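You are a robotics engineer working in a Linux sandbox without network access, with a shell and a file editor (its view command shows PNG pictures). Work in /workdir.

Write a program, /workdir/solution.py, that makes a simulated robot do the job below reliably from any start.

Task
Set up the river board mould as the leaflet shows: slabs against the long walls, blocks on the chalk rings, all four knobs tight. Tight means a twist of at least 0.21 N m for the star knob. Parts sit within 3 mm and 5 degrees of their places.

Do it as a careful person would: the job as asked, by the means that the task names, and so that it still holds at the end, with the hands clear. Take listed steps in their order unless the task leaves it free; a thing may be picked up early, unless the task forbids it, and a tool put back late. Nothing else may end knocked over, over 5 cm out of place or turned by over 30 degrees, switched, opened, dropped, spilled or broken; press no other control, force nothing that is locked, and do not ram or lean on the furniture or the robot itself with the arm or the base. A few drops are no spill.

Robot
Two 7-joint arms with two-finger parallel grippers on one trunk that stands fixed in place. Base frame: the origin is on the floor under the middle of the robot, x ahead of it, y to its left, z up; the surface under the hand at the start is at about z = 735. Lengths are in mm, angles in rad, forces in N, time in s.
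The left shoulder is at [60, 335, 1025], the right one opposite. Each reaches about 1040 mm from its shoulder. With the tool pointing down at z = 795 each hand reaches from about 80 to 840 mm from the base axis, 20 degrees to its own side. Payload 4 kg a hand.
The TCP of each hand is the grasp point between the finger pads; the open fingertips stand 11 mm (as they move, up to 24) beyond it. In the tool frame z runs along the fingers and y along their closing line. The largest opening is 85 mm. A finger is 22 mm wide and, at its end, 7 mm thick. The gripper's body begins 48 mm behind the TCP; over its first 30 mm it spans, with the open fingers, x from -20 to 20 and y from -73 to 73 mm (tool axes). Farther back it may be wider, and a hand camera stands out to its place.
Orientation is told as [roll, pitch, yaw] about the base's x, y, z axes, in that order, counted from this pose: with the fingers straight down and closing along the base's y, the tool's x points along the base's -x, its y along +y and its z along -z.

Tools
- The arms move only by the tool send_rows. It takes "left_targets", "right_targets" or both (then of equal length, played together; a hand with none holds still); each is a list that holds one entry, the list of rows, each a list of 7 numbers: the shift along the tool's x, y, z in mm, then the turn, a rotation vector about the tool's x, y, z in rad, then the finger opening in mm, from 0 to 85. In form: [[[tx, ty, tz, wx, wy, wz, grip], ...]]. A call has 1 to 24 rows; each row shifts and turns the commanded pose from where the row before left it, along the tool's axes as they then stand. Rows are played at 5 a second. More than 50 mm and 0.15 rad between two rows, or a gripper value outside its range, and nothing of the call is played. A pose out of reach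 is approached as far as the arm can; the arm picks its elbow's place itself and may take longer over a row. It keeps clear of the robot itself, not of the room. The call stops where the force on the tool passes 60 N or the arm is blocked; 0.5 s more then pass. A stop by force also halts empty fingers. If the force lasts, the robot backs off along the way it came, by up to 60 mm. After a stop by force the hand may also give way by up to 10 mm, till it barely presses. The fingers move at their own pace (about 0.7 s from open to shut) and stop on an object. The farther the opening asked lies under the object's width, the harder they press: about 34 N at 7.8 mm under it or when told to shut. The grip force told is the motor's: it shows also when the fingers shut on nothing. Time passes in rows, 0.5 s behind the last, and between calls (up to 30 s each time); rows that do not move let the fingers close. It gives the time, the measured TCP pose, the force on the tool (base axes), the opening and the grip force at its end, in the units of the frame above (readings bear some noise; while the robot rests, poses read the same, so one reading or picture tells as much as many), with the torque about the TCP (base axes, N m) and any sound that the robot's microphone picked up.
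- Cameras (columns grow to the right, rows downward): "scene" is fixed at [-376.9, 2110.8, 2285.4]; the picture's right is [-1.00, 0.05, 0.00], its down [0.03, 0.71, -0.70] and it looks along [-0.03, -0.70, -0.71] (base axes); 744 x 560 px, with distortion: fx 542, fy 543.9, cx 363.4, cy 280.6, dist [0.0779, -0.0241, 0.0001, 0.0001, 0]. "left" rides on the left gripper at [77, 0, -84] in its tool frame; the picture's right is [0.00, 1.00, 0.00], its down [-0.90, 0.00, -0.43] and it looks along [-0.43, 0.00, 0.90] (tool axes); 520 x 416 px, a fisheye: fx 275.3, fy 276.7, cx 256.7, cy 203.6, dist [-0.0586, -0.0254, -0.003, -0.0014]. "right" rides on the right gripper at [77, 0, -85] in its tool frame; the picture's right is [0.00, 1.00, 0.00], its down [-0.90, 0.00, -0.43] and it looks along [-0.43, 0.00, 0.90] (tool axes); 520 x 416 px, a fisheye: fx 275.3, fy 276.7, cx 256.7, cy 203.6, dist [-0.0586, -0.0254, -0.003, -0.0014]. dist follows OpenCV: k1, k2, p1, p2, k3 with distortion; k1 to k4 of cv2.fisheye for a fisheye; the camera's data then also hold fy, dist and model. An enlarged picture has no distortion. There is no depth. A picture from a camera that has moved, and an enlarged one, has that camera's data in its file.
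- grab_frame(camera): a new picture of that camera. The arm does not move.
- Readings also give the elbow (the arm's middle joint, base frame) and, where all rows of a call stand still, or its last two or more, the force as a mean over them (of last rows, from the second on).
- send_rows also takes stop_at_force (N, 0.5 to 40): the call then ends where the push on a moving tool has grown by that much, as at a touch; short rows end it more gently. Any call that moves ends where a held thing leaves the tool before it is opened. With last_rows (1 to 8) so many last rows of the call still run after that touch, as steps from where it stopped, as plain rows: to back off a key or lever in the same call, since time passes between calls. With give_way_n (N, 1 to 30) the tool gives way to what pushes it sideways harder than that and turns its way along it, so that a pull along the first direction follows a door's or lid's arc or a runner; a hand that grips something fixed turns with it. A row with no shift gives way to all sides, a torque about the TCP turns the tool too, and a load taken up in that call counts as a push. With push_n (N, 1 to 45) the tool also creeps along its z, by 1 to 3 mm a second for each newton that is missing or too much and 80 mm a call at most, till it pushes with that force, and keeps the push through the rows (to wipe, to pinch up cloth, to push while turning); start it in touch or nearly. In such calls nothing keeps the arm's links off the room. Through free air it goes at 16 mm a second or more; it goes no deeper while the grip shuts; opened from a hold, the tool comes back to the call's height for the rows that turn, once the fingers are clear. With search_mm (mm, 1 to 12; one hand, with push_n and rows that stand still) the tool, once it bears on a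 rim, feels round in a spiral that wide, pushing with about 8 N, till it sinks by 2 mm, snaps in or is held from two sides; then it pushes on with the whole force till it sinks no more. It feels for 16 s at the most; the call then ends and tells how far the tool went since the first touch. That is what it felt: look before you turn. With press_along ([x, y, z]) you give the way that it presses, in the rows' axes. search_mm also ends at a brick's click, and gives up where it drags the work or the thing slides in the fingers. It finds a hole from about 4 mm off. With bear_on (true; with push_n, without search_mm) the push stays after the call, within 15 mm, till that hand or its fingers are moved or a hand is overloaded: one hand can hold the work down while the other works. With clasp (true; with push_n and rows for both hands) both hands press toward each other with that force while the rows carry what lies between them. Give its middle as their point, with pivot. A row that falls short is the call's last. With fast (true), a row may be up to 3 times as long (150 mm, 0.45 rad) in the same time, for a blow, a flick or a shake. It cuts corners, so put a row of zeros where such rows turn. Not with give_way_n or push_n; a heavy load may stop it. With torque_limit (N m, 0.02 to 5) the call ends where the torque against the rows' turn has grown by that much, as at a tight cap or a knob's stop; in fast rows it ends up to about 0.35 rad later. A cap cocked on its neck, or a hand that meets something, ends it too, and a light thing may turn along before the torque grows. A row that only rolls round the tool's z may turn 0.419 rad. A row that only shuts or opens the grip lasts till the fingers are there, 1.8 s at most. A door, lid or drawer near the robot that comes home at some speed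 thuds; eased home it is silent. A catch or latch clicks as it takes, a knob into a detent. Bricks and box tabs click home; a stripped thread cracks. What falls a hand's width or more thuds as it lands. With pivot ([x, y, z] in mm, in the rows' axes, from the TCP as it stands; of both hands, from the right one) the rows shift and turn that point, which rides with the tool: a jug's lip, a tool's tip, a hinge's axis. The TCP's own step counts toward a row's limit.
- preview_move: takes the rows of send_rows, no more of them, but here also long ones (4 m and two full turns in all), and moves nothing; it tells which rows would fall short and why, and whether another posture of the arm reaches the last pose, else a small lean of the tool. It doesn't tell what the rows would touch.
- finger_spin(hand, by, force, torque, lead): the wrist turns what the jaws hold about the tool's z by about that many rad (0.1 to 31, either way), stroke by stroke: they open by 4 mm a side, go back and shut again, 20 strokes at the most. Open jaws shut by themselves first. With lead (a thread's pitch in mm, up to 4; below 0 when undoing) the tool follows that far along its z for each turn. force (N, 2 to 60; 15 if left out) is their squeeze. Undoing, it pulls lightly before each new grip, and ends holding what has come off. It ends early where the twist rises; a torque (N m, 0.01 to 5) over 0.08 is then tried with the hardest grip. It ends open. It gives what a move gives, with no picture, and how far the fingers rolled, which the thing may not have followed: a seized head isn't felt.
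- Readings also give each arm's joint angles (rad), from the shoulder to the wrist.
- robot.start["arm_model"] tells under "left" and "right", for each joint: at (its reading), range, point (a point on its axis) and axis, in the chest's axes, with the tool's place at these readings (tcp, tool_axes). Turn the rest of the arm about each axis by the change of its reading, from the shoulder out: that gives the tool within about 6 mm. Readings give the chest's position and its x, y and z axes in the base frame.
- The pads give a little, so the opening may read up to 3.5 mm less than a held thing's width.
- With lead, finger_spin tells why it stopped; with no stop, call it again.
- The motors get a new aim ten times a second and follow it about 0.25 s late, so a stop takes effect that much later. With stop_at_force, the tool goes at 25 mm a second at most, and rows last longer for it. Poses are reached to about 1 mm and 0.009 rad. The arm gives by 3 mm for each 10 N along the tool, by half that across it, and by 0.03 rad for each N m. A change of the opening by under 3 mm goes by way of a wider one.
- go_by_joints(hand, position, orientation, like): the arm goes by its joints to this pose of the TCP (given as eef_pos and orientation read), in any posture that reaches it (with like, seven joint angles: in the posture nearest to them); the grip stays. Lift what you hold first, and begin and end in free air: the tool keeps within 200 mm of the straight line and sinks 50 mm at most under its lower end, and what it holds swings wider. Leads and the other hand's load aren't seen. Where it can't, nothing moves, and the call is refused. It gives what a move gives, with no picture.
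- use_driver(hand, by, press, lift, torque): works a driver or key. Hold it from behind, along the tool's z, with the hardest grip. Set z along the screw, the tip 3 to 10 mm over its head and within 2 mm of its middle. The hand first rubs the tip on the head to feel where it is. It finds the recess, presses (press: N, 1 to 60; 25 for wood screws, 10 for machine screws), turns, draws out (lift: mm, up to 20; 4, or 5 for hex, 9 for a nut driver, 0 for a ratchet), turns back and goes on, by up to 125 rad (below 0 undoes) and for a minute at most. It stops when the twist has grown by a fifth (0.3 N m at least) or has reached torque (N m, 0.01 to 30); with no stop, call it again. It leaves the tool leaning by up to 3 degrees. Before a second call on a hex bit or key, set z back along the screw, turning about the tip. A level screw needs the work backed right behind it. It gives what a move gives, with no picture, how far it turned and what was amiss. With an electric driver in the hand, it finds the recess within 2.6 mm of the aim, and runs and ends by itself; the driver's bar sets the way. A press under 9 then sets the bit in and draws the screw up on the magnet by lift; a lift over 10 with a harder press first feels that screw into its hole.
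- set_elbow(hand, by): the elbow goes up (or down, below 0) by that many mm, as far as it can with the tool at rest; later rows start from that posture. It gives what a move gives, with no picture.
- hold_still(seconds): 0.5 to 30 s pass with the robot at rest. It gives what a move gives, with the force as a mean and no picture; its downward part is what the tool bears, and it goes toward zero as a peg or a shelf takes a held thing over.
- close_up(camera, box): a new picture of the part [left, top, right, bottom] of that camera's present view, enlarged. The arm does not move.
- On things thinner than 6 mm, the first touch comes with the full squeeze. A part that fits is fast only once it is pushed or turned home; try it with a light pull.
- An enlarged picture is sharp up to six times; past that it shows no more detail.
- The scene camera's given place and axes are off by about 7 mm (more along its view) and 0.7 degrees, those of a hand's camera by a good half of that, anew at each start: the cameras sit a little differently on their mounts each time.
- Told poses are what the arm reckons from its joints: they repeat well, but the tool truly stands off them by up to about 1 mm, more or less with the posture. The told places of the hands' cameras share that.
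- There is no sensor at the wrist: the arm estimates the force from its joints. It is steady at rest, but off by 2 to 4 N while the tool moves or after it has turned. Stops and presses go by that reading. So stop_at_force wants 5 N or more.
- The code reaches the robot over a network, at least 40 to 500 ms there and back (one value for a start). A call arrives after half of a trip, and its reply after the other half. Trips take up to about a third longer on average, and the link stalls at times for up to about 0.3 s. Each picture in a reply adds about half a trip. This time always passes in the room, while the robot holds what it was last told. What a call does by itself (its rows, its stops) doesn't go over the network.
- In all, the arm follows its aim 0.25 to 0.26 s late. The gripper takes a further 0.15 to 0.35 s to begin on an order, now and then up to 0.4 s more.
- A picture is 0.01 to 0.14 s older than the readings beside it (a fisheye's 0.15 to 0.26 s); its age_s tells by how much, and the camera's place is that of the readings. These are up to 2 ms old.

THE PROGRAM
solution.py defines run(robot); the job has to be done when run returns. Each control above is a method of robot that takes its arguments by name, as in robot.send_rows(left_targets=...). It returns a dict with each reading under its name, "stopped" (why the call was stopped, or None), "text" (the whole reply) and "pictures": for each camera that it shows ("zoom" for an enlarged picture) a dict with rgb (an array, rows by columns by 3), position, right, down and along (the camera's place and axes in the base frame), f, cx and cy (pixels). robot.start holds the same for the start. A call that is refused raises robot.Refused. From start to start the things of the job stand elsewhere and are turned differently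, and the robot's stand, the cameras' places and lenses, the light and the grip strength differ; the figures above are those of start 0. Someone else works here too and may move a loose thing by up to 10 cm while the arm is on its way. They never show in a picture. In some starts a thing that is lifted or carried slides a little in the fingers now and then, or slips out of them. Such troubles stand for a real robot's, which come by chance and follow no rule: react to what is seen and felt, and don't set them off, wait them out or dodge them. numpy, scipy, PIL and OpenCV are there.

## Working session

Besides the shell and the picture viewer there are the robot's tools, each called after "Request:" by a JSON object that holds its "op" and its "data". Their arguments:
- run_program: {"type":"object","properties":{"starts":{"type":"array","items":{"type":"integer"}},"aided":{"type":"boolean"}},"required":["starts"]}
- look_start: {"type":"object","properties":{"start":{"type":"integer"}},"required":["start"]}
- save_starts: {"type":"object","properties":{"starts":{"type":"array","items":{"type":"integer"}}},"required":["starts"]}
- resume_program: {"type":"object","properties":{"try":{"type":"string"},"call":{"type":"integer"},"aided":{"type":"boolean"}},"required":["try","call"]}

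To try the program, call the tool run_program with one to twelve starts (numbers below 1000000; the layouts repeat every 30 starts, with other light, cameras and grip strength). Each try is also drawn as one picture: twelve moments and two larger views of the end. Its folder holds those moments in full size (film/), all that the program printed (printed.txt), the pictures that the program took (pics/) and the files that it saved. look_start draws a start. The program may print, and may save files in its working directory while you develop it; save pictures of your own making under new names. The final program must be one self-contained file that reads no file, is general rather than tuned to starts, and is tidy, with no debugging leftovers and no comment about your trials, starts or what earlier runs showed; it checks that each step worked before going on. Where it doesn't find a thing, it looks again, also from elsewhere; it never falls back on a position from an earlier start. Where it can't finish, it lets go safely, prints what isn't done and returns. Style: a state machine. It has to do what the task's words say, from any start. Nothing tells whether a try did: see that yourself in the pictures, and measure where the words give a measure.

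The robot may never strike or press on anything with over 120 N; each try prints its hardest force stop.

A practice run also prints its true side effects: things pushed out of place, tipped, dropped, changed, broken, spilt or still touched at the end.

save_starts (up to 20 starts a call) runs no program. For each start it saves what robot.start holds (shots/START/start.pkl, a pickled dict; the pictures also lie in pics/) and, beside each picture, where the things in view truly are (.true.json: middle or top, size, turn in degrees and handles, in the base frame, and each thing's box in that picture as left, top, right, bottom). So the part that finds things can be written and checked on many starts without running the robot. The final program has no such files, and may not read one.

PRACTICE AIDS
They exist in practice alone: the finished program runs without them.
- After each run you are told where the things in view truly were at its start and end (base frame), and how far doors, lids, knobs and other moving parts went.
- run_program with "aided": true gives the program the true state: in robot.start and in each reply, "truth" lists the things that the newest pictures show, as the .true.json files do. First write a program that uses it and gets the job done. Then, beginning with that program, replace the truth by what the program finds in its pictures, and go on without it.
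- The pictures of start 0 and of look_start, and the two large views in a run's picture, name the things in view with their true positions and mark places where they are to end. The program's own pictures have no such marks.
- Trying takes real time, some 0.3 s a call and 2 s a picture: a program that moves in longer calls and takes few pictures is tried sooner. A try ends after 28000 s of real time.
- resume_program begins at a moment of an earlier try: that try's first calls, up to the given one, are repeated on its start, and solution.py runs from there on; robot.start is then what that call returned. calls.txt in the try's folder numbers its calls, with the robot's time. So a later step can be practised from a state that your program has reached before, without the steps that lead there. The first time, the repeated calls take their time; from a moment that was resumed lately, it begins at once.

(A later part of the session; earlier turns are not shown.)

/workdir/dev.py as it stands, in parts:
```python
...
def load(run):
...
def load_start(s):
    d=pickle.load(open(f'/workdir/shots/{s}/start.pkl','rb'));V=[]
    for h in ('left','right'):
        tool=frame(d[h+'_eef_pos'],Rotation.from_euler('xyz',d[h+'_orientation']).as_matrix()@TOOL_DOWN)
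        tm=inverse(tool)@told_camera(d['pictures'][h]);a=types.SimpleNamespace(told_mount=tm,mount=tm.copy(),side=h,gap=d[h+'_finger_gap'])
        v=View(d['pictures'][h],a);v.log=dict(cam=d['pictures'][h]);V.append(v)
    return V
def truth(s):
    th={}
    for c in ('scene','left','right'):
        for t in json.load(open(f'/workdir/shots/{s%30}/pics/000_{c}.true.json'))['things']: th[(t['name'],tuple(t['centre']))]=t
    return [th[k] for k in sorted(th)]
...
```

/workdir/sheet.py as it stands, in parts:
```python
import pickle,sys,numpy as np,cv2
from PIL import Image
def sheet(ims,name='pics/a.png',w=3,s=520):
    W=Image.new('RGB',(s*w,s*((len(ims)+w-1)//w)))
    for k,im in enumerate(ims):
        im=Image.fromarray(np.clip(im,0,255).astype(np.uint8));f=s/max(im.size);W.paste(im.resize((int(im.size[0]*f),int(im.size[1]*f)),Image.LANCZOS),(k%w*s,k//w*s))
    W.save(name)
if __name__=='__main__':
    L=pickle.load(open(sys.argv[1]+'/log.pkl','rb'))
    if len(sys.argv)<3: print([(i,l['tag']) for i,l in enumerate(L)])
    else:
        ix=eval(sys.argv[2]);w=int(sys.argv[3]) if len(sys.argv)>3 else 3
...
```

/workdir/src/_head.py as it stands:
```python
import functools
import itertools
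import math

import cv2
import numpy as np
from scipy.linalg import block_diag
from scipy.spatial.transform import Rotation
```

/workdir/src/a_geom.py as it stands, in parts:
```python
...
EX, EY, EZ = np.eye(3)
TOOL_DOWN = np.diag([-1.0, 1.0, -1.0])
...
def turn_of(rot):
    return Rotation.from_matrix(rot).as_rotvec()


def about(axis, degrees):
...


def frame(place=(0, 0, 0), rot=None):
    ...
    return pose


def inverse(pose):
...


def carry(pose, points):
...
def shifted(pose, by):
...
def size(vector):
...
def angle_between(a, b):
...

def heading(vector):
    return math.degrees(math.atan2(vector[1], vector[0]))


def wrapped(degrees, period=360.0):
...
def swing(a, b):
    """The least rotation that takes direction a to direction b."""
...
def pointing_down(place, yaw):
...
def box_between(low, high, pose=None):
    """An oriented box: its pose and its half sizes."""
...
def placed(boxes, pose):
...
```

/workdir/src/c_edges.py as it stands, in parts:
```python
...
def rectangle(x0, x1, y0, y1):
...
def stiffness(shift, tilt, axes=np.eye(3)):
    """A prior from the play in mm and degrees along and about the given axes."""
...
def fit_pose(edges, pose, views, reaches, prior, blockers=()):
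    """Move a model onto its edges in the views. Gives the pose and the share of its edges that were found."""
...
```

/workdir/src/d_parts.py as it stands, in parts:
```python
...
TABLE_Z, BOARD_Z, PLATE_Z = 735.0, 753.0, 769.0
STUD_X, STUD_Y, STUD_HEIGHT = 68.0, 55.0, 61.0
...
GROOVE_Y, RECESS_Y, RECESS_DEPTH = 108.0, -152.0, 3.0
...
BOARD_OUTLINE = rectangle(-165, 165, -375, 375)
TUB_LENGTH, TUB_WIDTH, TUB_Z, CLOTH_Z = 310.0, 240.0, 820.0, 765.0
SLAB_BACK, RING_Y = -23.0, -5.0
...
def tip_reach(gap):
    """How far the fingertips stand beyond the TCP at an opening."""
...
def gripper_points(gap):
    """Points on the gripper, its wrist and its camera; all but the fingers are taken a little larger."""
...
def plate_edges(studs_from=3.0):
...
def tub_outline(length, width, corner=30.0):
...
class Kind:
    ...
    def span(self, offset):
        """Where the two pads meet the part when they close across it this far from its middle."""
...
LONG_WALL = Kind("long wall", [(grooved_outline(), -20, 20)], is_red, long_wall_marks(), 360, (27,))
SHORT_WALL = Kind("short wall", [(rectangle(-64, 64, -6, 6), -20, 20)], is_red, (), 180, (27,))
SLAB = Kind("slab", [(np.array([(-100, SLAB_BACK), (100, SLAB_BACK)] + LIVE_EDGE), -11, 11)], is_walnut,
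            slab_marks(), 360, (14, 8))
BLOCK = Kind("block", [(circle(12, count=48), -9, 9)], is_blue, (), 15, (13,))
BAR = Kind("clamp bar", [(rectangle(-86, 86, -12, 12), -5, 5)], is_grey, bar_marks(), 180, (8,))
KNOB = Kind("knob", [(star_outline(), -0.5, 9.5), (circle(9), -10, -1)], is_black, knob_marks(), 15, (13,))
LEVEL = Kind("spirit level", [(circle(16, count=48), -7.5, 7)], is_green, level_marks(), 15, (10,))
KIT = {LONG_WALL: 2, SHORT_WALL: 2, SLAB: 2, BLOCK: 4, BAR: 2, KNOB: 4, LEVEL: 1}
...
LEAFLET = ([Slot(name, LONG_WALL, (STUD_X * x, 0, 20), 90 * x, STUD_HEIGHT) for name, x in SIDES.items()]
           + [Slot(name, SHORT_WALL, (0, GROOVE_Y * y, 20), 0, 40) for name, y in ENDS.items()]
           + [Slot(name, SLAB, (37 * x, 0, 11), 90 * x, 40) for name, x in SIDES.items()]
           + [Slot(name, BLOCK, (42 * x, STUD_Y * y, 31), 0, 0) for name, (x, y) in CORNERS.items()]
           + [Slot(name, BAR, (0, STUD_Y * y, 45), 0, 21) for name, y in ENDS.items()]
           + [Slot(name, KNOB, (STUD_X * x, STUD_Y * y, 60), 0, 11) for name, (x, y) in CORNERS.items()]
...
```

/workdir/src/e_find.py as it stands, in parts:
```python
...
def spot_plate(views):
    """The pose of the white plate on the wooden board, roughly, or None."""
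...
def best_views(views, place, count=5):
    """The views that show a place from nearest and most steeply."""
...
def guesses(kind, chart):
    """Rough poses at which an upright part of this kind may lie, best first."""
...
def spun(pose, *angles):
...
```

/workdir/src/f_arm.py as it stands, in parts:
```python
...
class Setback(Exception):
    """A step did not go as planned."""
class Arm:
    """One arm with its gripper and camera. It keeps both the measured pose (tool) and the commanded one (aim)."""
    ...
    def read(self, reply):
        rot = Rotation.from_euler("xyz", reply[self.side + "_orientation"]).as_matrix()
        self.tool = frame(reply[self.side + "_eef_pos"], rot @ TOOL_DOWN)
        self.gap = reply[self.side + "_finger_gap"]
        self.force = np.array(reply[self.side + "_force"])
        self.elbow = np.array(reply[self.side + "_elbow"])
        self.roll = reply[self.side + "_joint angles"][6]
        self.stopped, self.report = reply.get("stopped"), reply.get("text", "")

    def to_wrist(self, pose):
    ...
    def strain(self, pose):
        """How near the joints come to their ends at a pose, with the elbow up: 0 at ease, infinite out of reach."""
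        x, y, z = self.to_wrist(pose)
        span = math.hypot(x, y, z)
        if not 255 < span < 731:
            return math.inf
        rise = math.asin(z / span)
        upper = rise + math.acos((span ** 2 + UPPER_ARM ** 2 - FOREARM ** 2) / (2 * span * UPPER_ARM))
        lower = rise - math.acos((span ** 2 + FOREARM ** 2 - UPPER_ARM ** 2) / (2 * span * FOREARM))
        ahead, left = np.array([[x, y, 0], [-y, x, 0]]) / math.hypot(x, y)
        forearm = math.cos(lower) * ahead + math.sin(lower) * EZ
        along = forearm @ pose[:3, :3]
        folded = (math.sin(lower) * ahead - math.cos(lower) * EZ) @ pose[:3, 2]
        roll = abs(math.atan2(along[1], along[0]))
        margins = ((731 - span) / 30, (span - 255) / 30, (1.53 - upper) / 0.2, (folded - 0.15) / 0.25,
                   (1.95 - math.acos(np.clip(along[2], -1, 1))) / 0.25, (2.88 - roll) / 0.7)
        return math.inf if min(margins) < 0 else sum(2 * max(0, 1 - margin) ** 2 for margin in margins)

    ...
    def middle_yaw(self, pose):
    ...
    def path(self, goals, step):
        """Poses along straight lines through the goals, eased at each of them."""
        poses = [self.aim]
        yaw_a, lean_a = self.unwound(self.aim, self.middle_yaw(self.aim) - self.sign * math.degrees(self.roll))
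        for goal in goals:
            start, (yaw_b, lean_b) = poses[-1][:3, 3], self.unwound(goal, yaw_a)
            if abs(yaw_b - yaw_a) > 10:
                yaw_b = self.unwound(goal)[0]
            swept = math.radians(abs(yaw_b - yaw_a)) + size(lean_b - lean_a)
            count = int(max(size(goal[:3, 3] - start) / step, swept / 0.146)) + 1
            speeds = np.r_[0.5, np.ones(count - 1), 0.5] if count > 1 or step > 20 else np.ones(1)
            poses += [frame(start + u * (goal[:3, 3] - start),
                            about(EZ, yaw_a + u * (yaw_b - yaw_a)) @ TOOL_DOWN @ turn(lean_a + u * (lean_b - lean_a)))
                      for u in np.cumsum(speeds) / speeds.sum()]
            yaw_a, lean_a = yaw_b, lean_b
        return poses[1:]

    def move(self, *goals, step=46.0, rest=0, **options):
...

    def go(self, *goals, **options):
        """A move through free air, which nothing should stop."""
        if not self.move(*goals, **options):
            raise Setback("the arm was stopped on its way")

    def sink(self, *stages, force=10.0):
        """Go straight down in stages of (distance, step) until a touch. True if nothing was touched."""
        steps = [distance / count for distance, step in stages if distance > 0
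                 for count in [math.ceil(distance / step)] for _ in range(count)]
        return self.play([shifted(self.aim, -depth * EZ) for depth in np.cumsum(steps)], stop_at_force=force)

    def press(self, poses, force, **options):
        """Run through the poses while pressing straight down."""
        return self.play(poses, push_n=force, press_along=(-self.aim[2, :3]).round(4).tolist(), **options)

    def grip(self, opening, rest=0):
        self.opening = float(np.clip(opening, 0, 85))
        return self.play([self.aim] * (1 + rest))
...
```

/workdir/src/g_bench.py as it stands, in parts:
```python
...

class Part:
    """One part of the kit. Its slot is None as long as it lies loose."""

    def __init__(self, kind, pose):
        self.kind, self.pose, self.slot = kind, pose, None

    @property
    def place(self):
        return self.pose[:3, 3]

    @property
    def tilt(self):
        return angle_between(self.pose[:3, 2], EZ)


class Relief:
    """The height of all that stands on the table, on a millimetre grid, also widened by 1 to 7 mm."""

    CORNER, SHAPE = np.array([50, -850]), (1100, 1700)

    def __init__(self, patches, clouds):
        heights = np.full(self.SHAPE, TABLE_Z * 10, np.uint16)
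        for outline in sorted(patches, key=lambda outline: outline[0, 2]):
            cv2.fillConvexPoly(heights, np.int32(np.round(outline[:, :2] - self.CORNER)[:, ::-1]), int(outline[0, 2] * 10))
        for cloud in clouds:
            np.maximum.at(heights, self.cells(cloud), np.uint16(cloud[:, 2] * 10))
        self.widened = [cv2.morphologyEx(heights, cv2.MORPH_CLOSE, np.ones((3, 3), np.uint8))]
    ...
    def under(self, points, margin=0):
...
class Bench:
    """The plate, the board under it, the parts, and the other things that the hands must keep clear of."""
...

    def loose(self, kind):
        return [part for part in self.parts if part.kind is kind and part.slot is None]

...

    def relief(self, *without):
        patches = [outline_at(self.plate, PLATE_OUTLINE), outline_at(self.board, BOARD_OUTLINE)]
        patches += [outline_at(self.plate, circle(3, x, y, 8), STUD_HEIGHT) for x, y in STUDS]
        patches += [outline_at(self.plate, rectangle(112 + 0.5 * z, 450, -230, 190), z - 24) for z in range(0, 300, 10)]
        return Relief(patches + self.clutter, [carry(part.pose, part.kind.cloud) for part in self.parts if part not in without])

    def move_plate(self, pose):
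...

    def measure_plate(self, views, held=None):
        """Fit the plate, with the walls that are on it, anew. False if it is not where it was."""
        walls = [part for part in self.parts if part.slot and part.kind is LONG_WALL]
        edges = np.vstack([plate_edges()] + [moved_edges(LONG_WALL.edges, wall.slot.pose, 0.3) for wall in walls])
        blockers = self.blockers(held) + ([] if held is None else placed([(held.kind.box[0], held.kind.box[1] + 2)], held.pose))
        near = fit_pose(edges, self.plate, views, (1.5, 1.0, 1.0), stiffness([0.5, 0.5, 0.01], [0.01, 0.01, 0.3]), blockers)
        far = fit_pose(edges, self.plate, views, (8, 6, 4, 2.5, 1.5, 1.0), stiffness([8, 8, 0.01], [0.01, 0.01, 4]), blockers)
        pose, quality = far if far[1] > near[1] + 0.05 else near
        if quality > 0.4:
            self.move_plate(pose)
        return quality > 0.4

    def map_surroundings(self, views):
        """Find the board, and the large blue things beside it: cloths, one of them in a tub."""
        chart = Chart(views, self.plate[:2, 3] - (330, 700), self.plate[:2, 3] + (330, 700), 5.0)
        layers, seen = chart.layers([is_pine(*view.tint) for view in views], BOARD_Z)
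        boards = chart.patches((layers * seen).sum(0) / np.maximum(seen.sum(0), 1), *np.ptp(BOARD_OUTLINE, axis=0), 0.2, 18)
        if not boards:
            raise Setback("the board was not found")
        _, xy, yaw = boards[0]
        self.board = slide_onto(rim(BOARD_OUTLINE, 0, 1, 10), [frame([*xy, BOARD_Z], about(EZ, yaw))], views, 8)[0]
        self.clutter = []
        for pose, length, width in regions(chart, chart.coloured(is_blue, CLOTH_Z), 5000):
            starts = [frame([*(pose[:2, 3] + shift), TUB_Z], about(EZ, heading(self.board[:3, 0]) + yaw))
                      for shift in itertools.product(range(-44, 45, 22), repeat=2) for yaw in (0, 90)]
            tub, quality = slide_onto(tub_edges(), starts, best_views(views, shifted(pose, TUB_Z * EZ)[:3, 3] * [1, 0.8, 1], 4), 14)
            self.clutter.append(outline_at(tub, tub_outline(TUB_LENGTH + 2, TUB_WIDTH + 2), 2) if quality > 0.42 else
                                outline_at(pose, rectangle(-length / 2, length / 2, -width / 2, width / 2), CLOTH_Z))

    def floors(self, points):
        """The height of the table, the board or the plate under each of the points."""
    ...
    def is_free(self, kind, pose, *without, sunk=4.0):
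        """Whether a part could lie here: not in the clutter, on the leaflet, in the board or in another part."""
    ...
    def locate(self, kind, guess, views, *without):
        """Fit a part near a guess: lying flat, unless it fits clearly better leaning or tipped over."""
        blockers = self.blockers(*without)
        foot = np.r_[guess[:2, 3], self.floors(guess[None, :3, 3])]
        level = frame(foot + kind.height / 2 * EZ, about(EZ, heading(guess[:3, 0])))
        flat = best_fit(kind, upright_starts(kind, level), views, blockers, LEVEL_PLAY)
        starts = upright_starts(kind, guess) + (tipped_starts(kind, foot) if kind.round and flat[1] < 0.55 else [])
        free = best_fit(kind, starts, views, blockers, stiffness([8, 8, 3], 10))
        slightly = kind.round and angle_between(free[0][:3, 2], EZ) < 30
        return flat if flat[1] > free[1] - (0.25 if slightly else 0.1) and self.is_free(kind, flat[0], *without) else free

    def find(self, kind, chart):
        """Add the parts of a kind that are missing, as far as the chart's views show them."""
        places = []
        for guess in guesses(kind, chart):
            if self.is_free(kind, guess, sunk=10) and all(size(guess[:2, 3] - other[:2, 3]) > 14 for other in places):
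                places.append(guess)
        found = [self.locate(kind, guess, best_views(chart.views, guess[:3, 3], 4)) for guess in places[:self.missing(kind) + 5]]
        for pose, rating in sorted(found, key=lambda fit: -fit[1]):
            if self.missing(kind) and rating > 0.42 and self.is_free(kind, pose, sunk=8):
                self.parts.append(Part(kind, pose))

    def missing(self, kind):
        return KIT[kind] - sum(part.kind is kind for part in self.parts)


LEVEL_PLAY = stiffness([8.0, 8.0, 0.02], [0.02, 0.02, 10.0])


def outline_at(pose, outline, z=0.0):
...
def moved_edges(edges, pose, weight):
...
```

```bash
cd /workdir && python - <<'E'
s=open('src/g_bench.py').read()
a=s.index("class Part:");b=s.index("class Relief:")
s=s[:a]+'''class Part:
    """One part of the kit, and how well the pictures bear it out. Its slot is None as long as it lies loose."""

    def __init__(self, kind, pose, rating=1.0):
        self.kind, self.pose, self.rating, self.slot = kind, pose, rating, None

    @property
    def place(self):
        return self.pose[:3, 3]

    @property
    def tilt(self):
        return angle_between(self.pose[:3, 2], EZ)

    def nearest_way(self, target):
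        """The target, turned so that the part, which looks the same that way, need turn the least."""
        if self.kind.round:
            return frame(target[:3, 3], swing(self.pose[:3, 2], target[:3, 2]) @ self.pose[:3, :3])
        return max(spun(target, *self.kind.spins), key=lambda way: way[:3, 0] @ self.pose[:3, 0])

    def sits_at(self, target):
        distance, angle = apart(self.pose, self.nearest_way(target))
        return distance < 2.6 and angle < 4.0


'''+s[b:]
a=s.index("    def loose(");b=s.index("    def relief(")
s=s[:a]+'''    def loose(self, kind=None):
        return [part for part in self.parts if kind in (None, part.kind) and part.slot is None]

    def seated(self, kind=None):
        return [part for part in self.parts if kind in (None, part.kind) and part.slot]

    def open_slots(self):
        filled = [part.slot for part in self.parts]
        return [slot for slot in LEAFLET if slot not in filled]

    def guides(self, kind):
        """The parts in the mould that set the place of a part of this kind."""
        return self.seated({SHORT_WALL: LONG_WALL, SLAB: LONG_WALL, BLOCK: SLAB}[kind]) if kind in (SHORT_WALL, SLAB, BLOCK) else []

    def target(self, slot):
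        """The pose for a slot, as the plate and the parts in the mould stand now."""
        pose, guides = self.plate @ slot.pose, self.guides(slot.kind)

        def nearest(part, *points):
            return min(carry(part.pose, points), key=lambda point: size(point - pose[:3, 3]))

        if slot.kind is BLOCK and guides:
            slab = min(guides, key=lambda part: size(part.place - pose[:3, 3]))
            pose[:2, 3] = nearest(slab, (STUD_Y, RING_Y, 0), (-STUD_Y, RING_Y, 0))[:2]
        if slot.kind is SHORT_WALL and len(guides) == 2:
            a, b = (nearest(wall, (GROOVE_Y, 0, 0), (-GROOVE_Y, 0, 0)) for wall in guides)
            pose = frame([*(a + b)[:2] / 2, pose[2, 3]], about(EZ, wrapped(heading(a - b), 180)))
        return pose

    def blockers(self, *without):
        return [placed([part.kind.box], part.pose)[0] for part in self.parts if part not in without]

'''+s[b:]
a=s.index("    def measure_plate(");b=s.index("    def map_surroundings(")
s=s[:a]+'''    def measure_plate(self, views):
        """Fit the plate, with the walls that are on it, anew. False if it is not where it was."""
        edges = np.vstack([plate_edges()] + [moved_edges(LONG_WALL.edges, inverse(self.plate) @ wall.pose, 0.3)
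                                             for wall in self.seated(LONG_WALL)])
        near, far = (fit_pose(edges, self.plate, views, reaches, stiffness([play, play, 0.01], [0.01, 0.01, play / 2]), self.blockers())
                     for play, reaches in ((1.5, (2.0, 1.5, 1.0)), (8.0, (8, 6, 4, 2.5, 1.5, 1.0))))
        pose, quality = far if far[1] > near[1] + 0.05 else near
        if quality > 0.35:
            self.move_plate(pose)
        return quality > 0.35

    def refresh(self, part, views):
        """Fit a part anew that lies level and has hardly moved."""
        prior = stiffness([0.7, 0.7, 0.02], [0.02, 0.02, 0.5])
        pose, quality = fit_pose(part.kind.edges, part.pose, views, (2.0, 1.5, 1.0), prior, self.blockers(part))
        if quality > 0.35:
            part.pose = pose

'''+s[b:]
s=s.replace('''        blockers = self.blockers(*without)
        foot =''','''        blockers = self.blockers(*without) + [box_between([*BOARD_OUTLINE[0], -20], [*BOARD_OUTLINE[2], -1], self.board)]
        foot =''')
a=s.index("    def find(");b=s.index("LEVEL_PLAY =")
s=s[:a]+'''    def find(self, kind, chart):
        """Add the parts of a kind that are missing, as far as the chart's views show them."""
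        places = []
        for guess in guesses(kind, chart):
            if self.is_free(kind, guess, sunk=10) and all(size(guess[:2, 3] - other[:2, 3]) > 14 for other in places):
                places.append(guess)
        found = [self.locate(kind, guess, best_views(chart.views, guess[:3, 3], 4)) for guess in places[:self.missing(kind) + 5]]
        for pose, rating in sorted(found, key=lambda fit: -fit[1]):
            if self.missing(kind) and rating > 0.4 and self.is_free(kind, pose, sunk=8):
                self.parts.append(Part(kind, pose, rating))

    def missing(self, kind):
        """How many more parts of a kind to look for. Shadows can pass for knobs, so doubtful ones don't count."""
        return KIT[kind] - sum(part.kind is kind and (kind is not KNOB or part.rating > 0.52) for part in self.parts)


'''+s[b:]
open('src/g_bench.py','w').write(s)

s=open('src/a_geom.py').read()
s=s.replace('''def heading(''','''def apart(a, b):
    """The distance and the angle in degrees between two poses."""
    return size(a[:3, 3] - b[:3, 3]), math.degrees(size(turn_of(a[:3, :3].T @ b[:3, :3])))


def heading(''')
open('src/a_geom.py','w').write(s)

s=open('src/f_arm.py').read()
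s=s.replace("        if not 255 < span < 731:\n","        if not 255 < span < 731 or pose[1, 3] * self.sign < -240:\n")
s=s.replace('''        self.force = np.array(reply[self.side + "_force"])
''','''        self.squeeze = reply[self.side + "_grasp_force"]
''')
a=s.index("    def go(");b=s.index("    def sink(")
s=s[:a]+'''    def go(self, *goals, **options):
        """A move through free air, which nothing should stop."""
        if not self.move(*goals, **options):
            raise Setback("the arm was stopped on its way")
        if size(self.tool[:3, 3] - self.aim[:3, 3]) > 2:
            self.aim = self.tool

    def settle(self, goal, within=0.45):
        """Close in on a pose nearby until the readings show it."""
        for _ in range(3):
            distance, angle = apart(self.tool, goal)
            if distance < within and angle < 0.6 * within:
                break
            self.aim = self.tool
            self.go(goal, step=10, rest=1)

'''+s[b:]
s=s.replace('''                      for u in np.cumsum(speeds) / speeds.sum()]
''','''                      for u in np.cumsum(np.r_[speeds, [0] * (goal is not goals[-1])]) / speeds.sum()]
''')
s=s.replace('''            count = int(max(size(goal[:3, 3] - start) / step, swept / 0.146)) + 1
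''','''            count = int(max(size(goal[:3, 3] - start) / step, swept / 0.146)) + 1
''')
open('src/f_arm.py','w').write(s)
E
cat > src/h_plan.py <<'E'
# ---------------------------------------------------------------- planning how a part is held and moved

SAFE_Z = 850.0
SLAB_STANDOFF = 17.5
PAD_BITE = 6.0


class Hold:
    """A way to hold a part across its width: this far from its middle, leaning about the line of closing."""

    def __init__(self, kind, flip, offset, lean, depth):
        low, high = kind.span(offset)
        self.lean, self.width = lean, high - low
        corner = PAD_BITE * math.cos(math.radians(lean)) + 11 * abs(math.sin(math.radians(lean)))
        height = max(kind.height / 2 - depth + PAD_BITE, 2 + corner - kind.height / 2)
        pinch = frame([offset, (low + high) / 2, height], about(EZ, flip) @ about(EY, lean) @ TOOL_DOWN)
        self.pose = pinch @ frame((PAD_BITE - tip_reach(self.width)) * EZ)
        self.cost = 25 * (offset / kind.length) ** 2 + abs(lean) / 25 + (lean / 30) ** 2 + 0.5 * (depth < kind.depths[0])


@functools.lru_cache(None)
def holds(kind):
    if kind.round:
        return [Hold(kind, 0, 0, lean, kind.depths[0]) for lean in (-20, -10, 0, 10, 15, 20, 30, 45, 60)]
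    offsets = np.linspace(-1, 1, 13) * min(kind.length / 2 - 10, 90)
    return [Hold(kind, *choice) for choice in itertools.product((0, 180), offsets, (-20, -10, 0, 10, 20, 30, 40), kind.depths)]


def lifted(tool, kind, pose):
    """The tool's pose when it holds the part that was at this pose high enough to carry it."""
    return shifted(tool, max(0.0, SAFE_Z - carry(pose, kind.hull)[:, 2].min()) * EZ)


def best_opening(relief, tool, width, spares, wanted):
    """The opening that leaves most play to both the part and its neighbours, and the cost of having less than wanted."""
    play, spare = max((min(spare, relief.room(tool, width + 2 * spare) + 0.5), spare) for spare in spares)
    return (0.35 * max(0.0, wanted - play) ** 2 if play > 0 else math.inf), min(85.0, width + 2 * spare)


class Strokes:
    """The angles between which an arm can turn a knob that stands at a pose; it turns from high to low."""

    def __init__(self, arm, hold, pose):
        self.arm, self.hold = arm, hold
        angles = arm.middle_yaw(pose @ hold.pose) + np.arange(-150, 151, 10)
        easy = [(angle, arm.strain(self.tool(pose[:3, 3], angle)) < 1.6) for angle in angles]
        runs = [[angle for angle, _ in run] for able, run in itertools.groupby(easy, lambda entry: entry[1]) if able]
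        self.low, *_, self.high = max(runs + [[0.0]], key=len) * 2
        self.cost = 400 / (self.high - self.low) if self.high - self.low >= 100 else math.inf

    def tool(self, place, angle):
        return frame(place, about(EZ, angle)) @ self.hold.pose


Drop = collections.namedtuple("Drop", "cost slot tool opening strokes")
Plan = collections.namedtuple("Plan", "cost arm part hold tool opening drop")
NO_DROP = Drop(math.inf, None, None, None, None)


def landing(slot, target):
    """Where a part is let go. A slab stays a finger's thickness off its wall."""
    return target @ frame(SLAB_STANDOFF * EY) if slot and slot.kind is SLAB else target


def plan_drop(arm, kind, hold, goals, relief):
    """The cheapest way to put a part, held like this, at one of the goals (slot or None, pose)."""
    options = []
    for slot, target in goals:
        target, strokes = landing(slot, target), None
        ways = spun(target, *kind.spins)
        if slot and hold.lean > 30 + 10 * (not kind.round):
            continue
        if slot and kind is KNOB:
            strokes = Strokes(arm, hold, shifted(target, 35 * EZ))
            ways = [frame(target[:3, 3], about(EZ, strokes.high))]
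        for way in ways:
            tool = way @ hold.pose
            cost = strokes.cost if strokes else arm.strain(tool) + arm.strain(lifted(tool, kind, way))
            options.append(Drop(cost + 0.001 * size(arm.to_wrist(tool)), slot, tool, None, strokes))
    best = NO_DROP
    for option in sorted(options, key=lambda option: option.cost):
        if option.cost >= best.cost:
            break
        cost, opening = best_opening(relief, option.tool, hold.width, (6, 4, 2.5, 1.5), 3)
        best = min(best, option._replace(cost=option.cost + cost, opening=opening), key=lambda drop: drop.cost)
    return best


def plan_move(bench, arms, parts, goals, skews=(0,)):
    """The cheapest way for one of the arms to take one of the parts, all of a kind, to one of the goals, or None."""
    kind, emptied = parts[0].kind, bench.relief(*parts)
    around = functools.cache(bench.relief)
    drops = functools.cache(lambda arm, hold: plan_drop(arm, kind, hold, goals, emptied))
    options = []
    for part, hold, spin, skew in itertools.product(parts, holds(kind), kind.spins, skews):
        tool = part.pose @ frame(rot=about(EZ, spin) @ about(EX, skew)) @ hold.pose
        if tool[2, 2] < -0.7 and abs(tool[2, 1]) < (0.14 if part.tilt > 30 else 0.45):
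            cost = hold.cost + (skew / 6) ** 2 + 4 * (1 + tool[2, 2]) + 20 * max(0.0, 0.52 - part.rating)
            cost += 0.8 * (kind is KNOB and spin % 60 > 0)
            for arm in arms:
                distance, angle = apart(arm.tool, tool)
                strain = arm.strain(tool) + arm.strain(lifted(tool, kind, part.pose))
                options.append(Plan(cost + strain + distance / 1000 + angle / 500, arm, part, hold, tool, None, None))
    best = Plan(math.inf, *[None] * 6)
    for option in sorted(options, key=lambda option: option.cost):
        if option.cost >= best.cost:
            break
        drop = drops(option.arm, option.hold)
        if option.cost + drop.cost < best.cost:
            cost, opening = best_opening(around(option.part), option.tool, option.hold.width, (8, 6, 4, 3, 2, 1.2), 5)
            best = min(best, option._replace(cost=option.cost + drop.cost + cost, opening=opening, drop=drop), key=lambda plan: plan.cost)
    if best.part is None and len(skews) == 1 and not kind.round:
        return plan_move(bench, arms, parts, goals, (-10, -6, 6, 10))
    return best if best.part else None


def free_spots(bench, part, count=5):
    """Poses on the board where a part can stand with room for the fingers all round it, handiest first."""
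    kind, relief = part.kind, bench.relief(part)
    half = np.array([kind.length / 2 + (24 if kind.round else 4), kind.width / 2 + 24])
    footprint = np.c_[np.mgrid[-1:1:41j, -1:1:15j].reshape(2, -1).T * half, np.zeros(41 * 15)]
    spots = []
    for x, y, yaw in itertools.product(range(-140, 141, 10), range(-340, 341, 10), (0,) if kind.round else (0, 90)):
        pose = bench.board @ frame([x, y, kind.height / 2], about(EZ, yaw))
        if relief.under(carry(pose, footprint), 3).max() < BOARD_Z + 1 and relief.under(carry(pose, kind.hull)).min() > BOARD_Z - 1:
            spots.append(pose)
    chosen = []
    for pose in sorted(spots, key=lambda pose: size(pose[:2, 3] - (450, 0))):
        if len(chosen) < count and all(apart(pose, other)[0] > 70 or apart(pose, other)[1] > 45 for other in chosen):
            chosen.append(pose)
    return chosen


def plan_detour(bench, arms, part, goals):
    """A move of a part to a free spot from which it can go on to one of the goals, if there are any; or None."""
    plans = []
    for spot in free_spots(bench, part):
        plan = plan_move(bench, arms, [part], [(None, spot)])
        if plan and goals:
            lying, part.pose = part.pose, spot
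            onward = plan_move(bench, arms, [part], goals)
            part.pose = lying
            plan = onward and plan._replace(cost=plan.cost + onward.cost)
        if plan:
            plans.append(plan)
    return min(plans, key=lambda plan: plan.cost, default=None)


Clamp = collections.namedtuple("Clamp", "cost arm start opening end width")


def plan_clamp(bench, arms, slab, slot):
    """How to reach round a slab and its wall and draw the slab home by closing the fingers; or None."""
    target, relief, options = bench.target(slot), bench.relief(), []
    wall_back = SLAB_BACK - LONG_WALL.width
    for arm, offset, lean, flip in itertools.product(arms, (-26, -32, -40), (0, 10, -10, 20), (0, 180)):
        live = SLAB.span(offset)[1]
        inner = carry(inverse(target) @ slab.pose, [offset, live, 0])[1] + 3
        opening, width = min(85.0, inner - wall_back + 4), live - wall_back
        start, end = (target @ frame([offset, y, SLAB.height / 2 - 5], about(EZ, flip) @ about(EY, lean) @ TOOL_DOWN)
                      @ frame(-tip_reach(opening) * EZ) for y in (inner - opening / 2, live - width / 2))
        room = relief.room(start, opening)
        cost = arm.strain(end) + arm.strain(shifted(start, 70 * EZ)) + abs(lean) / 20 + sum(apart(arm.tool, start)) / 300
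        if room >= 0 and cost < math.inf:
            options.append(Clamp(cost + max(0, 2 - room), arm, start, opening, end, width))
    return min(options, key=lambda option: option.cost, default=None)


def route(arm, goal, relief, load):
    """Waypoints that take the gripper, and the points of its load, over everything to a goal."""
    points = np.vstack([gripper_points(round(arm.gap))[::5], load])

    def over(pose, height):
        return shifted(pose, max(0.0, height - carry(pose, points)[:, 2].min()) * EZ)

    def faults(waypoints):
        poses = arm.path(waypoints, 46.0)[len(arm.path(waypoints[:1], 46.0)):len(arm.path(waypoints[:-1], 46.0))]
        touching = [(cloud[:, 2] < relief.under(cloud, 7) + 5).any() for cloud in (carry(pose, points) for pose in poses)]
        return sum(touching) + sum(arm.strain(pose) == math.inf for pose in poses)

    routes = []
    for height in (SAFE_Z, SAFE_Z + 35, SAFE_Z + 70):
        up, down = over(arm.aim, height), over(goal, height)
        hubs = [frame([450, np.clip(pose[1, 3], -200, 200), max(up[2, 3], down[2, 3])], pose[:3, :3]) for pose in (up, down)]
        for waypoints in ([up, down, goal], [up, *hubs, down, goal]):
            routes.append((faults(waypoints), waypoints))
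            if not routes[-1][0]:
                return waypoints
    return min(routes, key=lambda entry: entry[0])[1]


E
sed -i 's/^import functools/import collections\nimport enum\nimport functools/' src/_head.py
cat > t12.py <<'E'
from dev import *
import time
NAMES={'long mould wall':LONG_WALL,'short mould wall':SHORT_WALL,'live-edge walnut slab':SLAB,'hold-down block':BLOCK,'clamp bar':BAR,'star knob':KNOB,'round spirit level':LEVEL}
def true_bench(s):
    T=truth(s);d=pickle.load(open(f'shots/{s}/start.pkl','rb'))
    tj=json.load(open(f'shots/{s}/pics/000_scene.true.json'))
    p=spot_plate(load_start(s));xy=p[:2,3]
    c=np.array([min((480,530,580,630,680),key=lambda v:abs(v-xy[0])),round((xy[1]+5)/10)*10-5,PLATE_Z])
    B=Bench(frame(c));B.board=frame(c+[-60,-20,-16])
    B.clutter=[outline_at(frame([c[0]+155,c[1]+510,TUB_Z]),tub_outline(312,242),2),outline_at(frame([c[0]+160,c[1]-560,0]),rectangle(-140,140,-156,156),CLOTH_Z)]
    for t in T:
        k=NAMES[t['name']];tilt=t['tilt']%180;P=frame(t['centre'],about(EZ,t['yaw']))
        if tilt:
            if k.round: P=frame(t['centre'],about(EZ,t['yaw'])@about(EY,tilt))
            else:
                opts=[frame(t['centre'],about(about(EZ,a)@EX,tilt)@P[:3,:3]) for a in range(0,360,5)]
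                def pen(Q):
                    X=carry(Q,k.cloud[::10]);return np.maximum(B.floors(X)-X[:,2],0).max()+abs(X[:,2].min()-735)
                P=min(opts,key=pen)
        B.parts.append(Part(k,P))
    class R: start=d
    arms=[Arm(R,h) for h in('left','right')]
    return B,arms
def park(a): a.tool=a.aim=pointing_down([480,470*a.sign,1000],90*a.sign);a.roll=1.5
if __name__=='__main__':
  for s in map(int,sys.argv[1:]):
    B,arms=true_bench(s);[park(a) for a in arms];o=[];t=time.time()
    for n in range(22):
        sl=B.open_slots()
        sl=[x for x in sl if B.loose(x.kind)]
        if not sl: break
        k=sl[0].kind;goals=[(x,B.target(x)) for x in sl if x.kind is k];parts=B.loose(k)
        up=[p for p in parts if p.tilt<30]
        P=plan_move(B,arms,up,goals) if up else None;tag=''
        if P is None:
            for p in parts:
                P=P or plan_detour(B,arms,p,goals)
            tag='DETOUR'
        if P is None: o.append(f'NOPLAN {k.name} {parts[0].place.round()}');B.parts.remove(parts[0]);continue
        G=inverse(P.part.pose)@P.tool
        if P.cost>3.2+1.5*(k is KNOB) or tag or P.hold.lean: o.append(f"{tag}{k.name[:7]} {P.arm.side[0]} c{P.cost:.1f} lean{P.hold.lean} off{(P.hold.pose@[0,0,18,1])[0]:.0f} sp{(P.opening-P.hold.width)/2:.0f}/{(P.drop.opening-P.hold.width)/2:.0f}"+(f" rng{P.drop.strokes.high-P.drop.strokes.low:.0f}" if P.drop.strokes else ''))
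        P.part.pose=P.drop.tool@inverse(P.hold.pose);P.arm.tool=P.drop.tool
        if k is SLAB and P.drop.slot:
            C=plan_clamp(B,arms,P.part,P.drop.slot)
            if C is None or C.cost>2: o.append(f'clamp {C and round(C.cost,1)}')
            P.part.pose=B.target(P.drop.slot)
        P.part.slot=P.drop.slot
    print(s,B.plate[:2,3],'%.0fs'%(time.time()-t),'; '.join(o))
E
(python t12.py 0 2 4 6 8 > a.txt 2>&1 & python t12.py 1 3 5 7 17 > b.txt 2>&1; wait; cat a.txt b.txt)
```

```text
0 [580. -65.] 5s slab r c5.1 lean-20 off-45 sp8/2; NOPLAN spirit level [341. 135. 751.]
2 [630.  -5.] 4s long wa l c1.9 lean10 off15 sp8/6; short w l c1.4 lean10 off0 sp8/6; slab r c5.3 lean20 off46 sp8/2; NOPLAN knob [384. 150. 749.]
4 [580.  95.] 3s slab l c5.3 lean-20 off46 sp8/2
6 [ 580. -105.] 5s short w r c1.9 lean10 off-9 sp8/6; slab r c5.2 lean-20 off-45 sp8/2; clamp b l c4.3 lean0 off63 sp8/6
8 [680. -55.] 12s long wa l c8.9 lean20 off90 sp8/6; NOPLAN short wall [801. 214. 755.]; slab r c5.1 lean20 off46 sp8/2; block r c1.4 lean10 off0 sp8/6; block l c1.5 lean10 off0 sp8/6; clamp b l c12.4 lean0 off-76 sp1/6; knob r c4.4 lean10 off0 sp8/6 rng140
1 [530.  -5.] 5s slab l c5.1 lean20 off46 sp8/2; clamp b l c4.5 lean-20 off51 sp6/6; NOPLAN knob [289.   1. 749.]
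3 [530.  -5.] 4s slab l c5.1 lean20 off46 sp8/2
5 [530.  -5.] 4s slab l c5.1 lean20 off46 sp8/2
7 [580. -55.] 4s short w l c1.4 lean10 off0 sp8/6; slab r c5.2 lean-20 off-45 sp8/2
17 [680. -65.] 4s long wa l c9.4 lean20 off90 sp8/6; short w r c2.4 lean10 off-9 sp8/6; slab r c5.2 lean20 off46 sp6/2; block r c1.6 lean10 off0 sp8/6; NOPLAN knob [ 433. -129.  749.]
```

```bash
cd /workdir && python - <<'E'
s=open('src/h_plan.py').read()
a=s.index("def best_opening(");b=s.index("class Strokes:")
s=s[:a]+'''def cramp(play, wanted):
    """The cost of having fewer mm of play than wanted."""
    return 0.35 * max(0.0, wanted - play) ** 2 if play > 0 else math.inf


'''+s[b:]
s=s.replace('''        cost, opening = best_opening(relief, option.tool, hold.width, (6, 4, 2.5, 1.5), 3)
        best = min(best, option._replace(cost=option.cost + cost, opening=opening), key=lambda drop: drop.cost)
''','''        room = relief.room(option.tool, hold.width)
        opening = hold.width + 2 * np.clip(room - 1, 2, 6)
        best = min(best, option._replace(cost=option.cost + cramp(room, 4), opening=opening), key=lambda drop: drop.cost)
''')
s=s.replace('''            cost, opening = best_opening(around(option.part), option.tool, option.hold.width, (8, 6, 4, 3, 2, 1.2), 5)
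            best = min(best, option._replace(cost=option.cost + drop.cost + cost, opening=opening, drop=drop), key=lambda plan: plan.cost)
''','''            width = option.hold.width
            play, spare = max((min(spare, around(option.part).room(option.tool, width + 2 * spare) + 0.5), spare)
                              for spare in (8, 6, 4, 3, 2, 1))
            option = option._replace(cost=option.cost + drop.cost + cramp(play, 5), opening=width + 2 * spare, drop=drop)
            best = min(best, option, key=lambda plan: plan.cost)
''')
open('src/h_plan.py','w').write(s)
E
cat > t13.py <<'E'
from t12 import *
for s in range(30):
    B,arms=true_bench(s)
    for p in B.loose(BAR)+B.loose(SHORT_WALL):
        if p.tilt<1 and p.place[2]<757:
            q=carry(inverse(B.board)@p.pose,[[-p.kind.length/2,0,0],[p.kind.length/2,0,0]]);print(s,p.kind.name,B.plate[:2,3],'gap ends',(np.abs(q[:,1])-375-12).round(),(np.abs(q[:,0])-165-6).round(),'x',(q[:,0]-60).round())
B,arms=true_bench(1);[park(a) for a in arms];p=[p for p in B.loose(KNOB) if p.tilt>30][0]
S=free_spots(B,p);print([s[:2,3] for s in S]);R=B.relief(p)
h=holds(KNOB)[-1]
for a in arms:
    print([(sp,round(a.strain(w@h.pose),1),round(a.strain(lifted(w@h.pose,KNOB,w)),1),R.room(w@h.pose,h.width)) for sp,w in zip(KNOB.spins,spun(S[0],*KNOB.spins)) if a.strain(w@h.pose)<99])
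R=B.relief(p)
for sp in KNOB.spins:
    t=p.pose@frame(rot=about(EZ,sp))@h.pose
    if t[2,2]<-.7: print(sp,t[2,:3],[a.strain(t) for a in arms],R.room(t,40))
B,arms=true_bench(8);p=[p for p in B.loose(SHORT_WALL) if p.place[0]>790][0];a=arms[0];R=B.relief(p)
for h in holds(SHORT_WALL):
  for sk in(-10,10):
    t=p.pose@frame(rot=about(EX,sk))@h.pose
    if a.strain(t)+a.strain(lifted(t,SHORT_WALL,p.pose))<2 and h.cost<1.5: print(h.lean,sk,round(h.cost,1),R.room(t,24),end='|')
print(carry(inverse(B.plate),p.place))
E
python t13.py
```

```text
8 clamp bar [680. -55.] gap ends [18.  8.] [-168.   -2.] x [ -57. -229.]
8 short wall [680. -55.] gap ends [ -34. -162.] [ 3. 17.] x [114. 128.]
9 clamp bar [580.  45.] gap ends [ 6. 12.] [ -15. -155.] x [-216.  -44.]
10 clamp bar [530.  95.] gap ends [18.  0.] [ -41. -129.] x [-190.  -18.]
20 clamp bar [580.  -5.] gap ends [13. 37.] [ -41. -131.] x [-190.  -20.]
21 clamp bar [580.  45.] gap ends [21.  1.] [-135.  -37.] x [ -24. -194.]
27 clamp bar [480. -55.] gap ends [3. 7.] [  49. -123.] x [160. -12.]
[array([340.,  45.]), array([ 340., -105.]), array([ 360., -235.]), array([440., 275.]), array([ 350., -305.])]
[(0, 1.8, 2.7, 1), (15, 1.4, 1.1, -1), (30, 1.4, 1.0, -1), (45, 1.7, 1.1, -1), (225, 1.6, 1.0, 7), (240, 1.4, 1.0, 1), (255, 1.4, 1.2, -1), (270, 1.9, 2.9, -1), (345, 3.7, inf, -1)]
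[(0, 2.2, inf, 1), (105, 2.6, inf, 7), (120, 0.8, 0.9, 7), (135, 0.8, 0.5, 7), (150, 1.1, 0.6, -1), (165, np.float64(2.0), 1.0, -1), (300, np.float64(2.2), np.float64(1.0), -1), (315, 1.2, 0.7, -1), (330, 0.9, 0.5, -1), (345, 0.8, 0.8, -1)]
150 [-0.43  0.5  -0.75] [inf, 0] -1
165 [-0.48  0.26 -0.84] [inf, 0] -1
180 [-0.5   0.   -0.87] [inf, 0] -1
195 [-0.48 -0.26 -0.84] [inf, 0] -1
210 [-0.43 -0.5  -0.75] [inf, 0] -1
0 10 1.1 -1|-10 10 1.0 -1|0 10 0.5 -1|10 10 1.0 -1|-20 10 1.4 -1|-10 10 0.6 -1|0 10 0.1 -1|-20 10 1.2 -1|-10 10 0.5 -1|0 10 0.0 -1|-20 10 1.4 -1|-10 10 0.6 -1|0 10 0.1 -1|-10 10 1.0 -1|0 10 0.5 -1|0 10 1.1 -1|0 10 1.1 -1|-10 10 1.0 -1|0 10 0.5 -1|10 10 1.0 -1|0 10 0.1 -1|10 10 0.6 -1|20 10 1.4 -1|0 10 0.0 -1|10 10 0.5 -1|20 10 1.2 -1|0 10 0.1 -1|10 10 0.6 -1|20 10 1.4 -1|0 10 0.5 -1|10 10 1.0 -1|0 10 1.1 -1|[121. 269. -14.]
```

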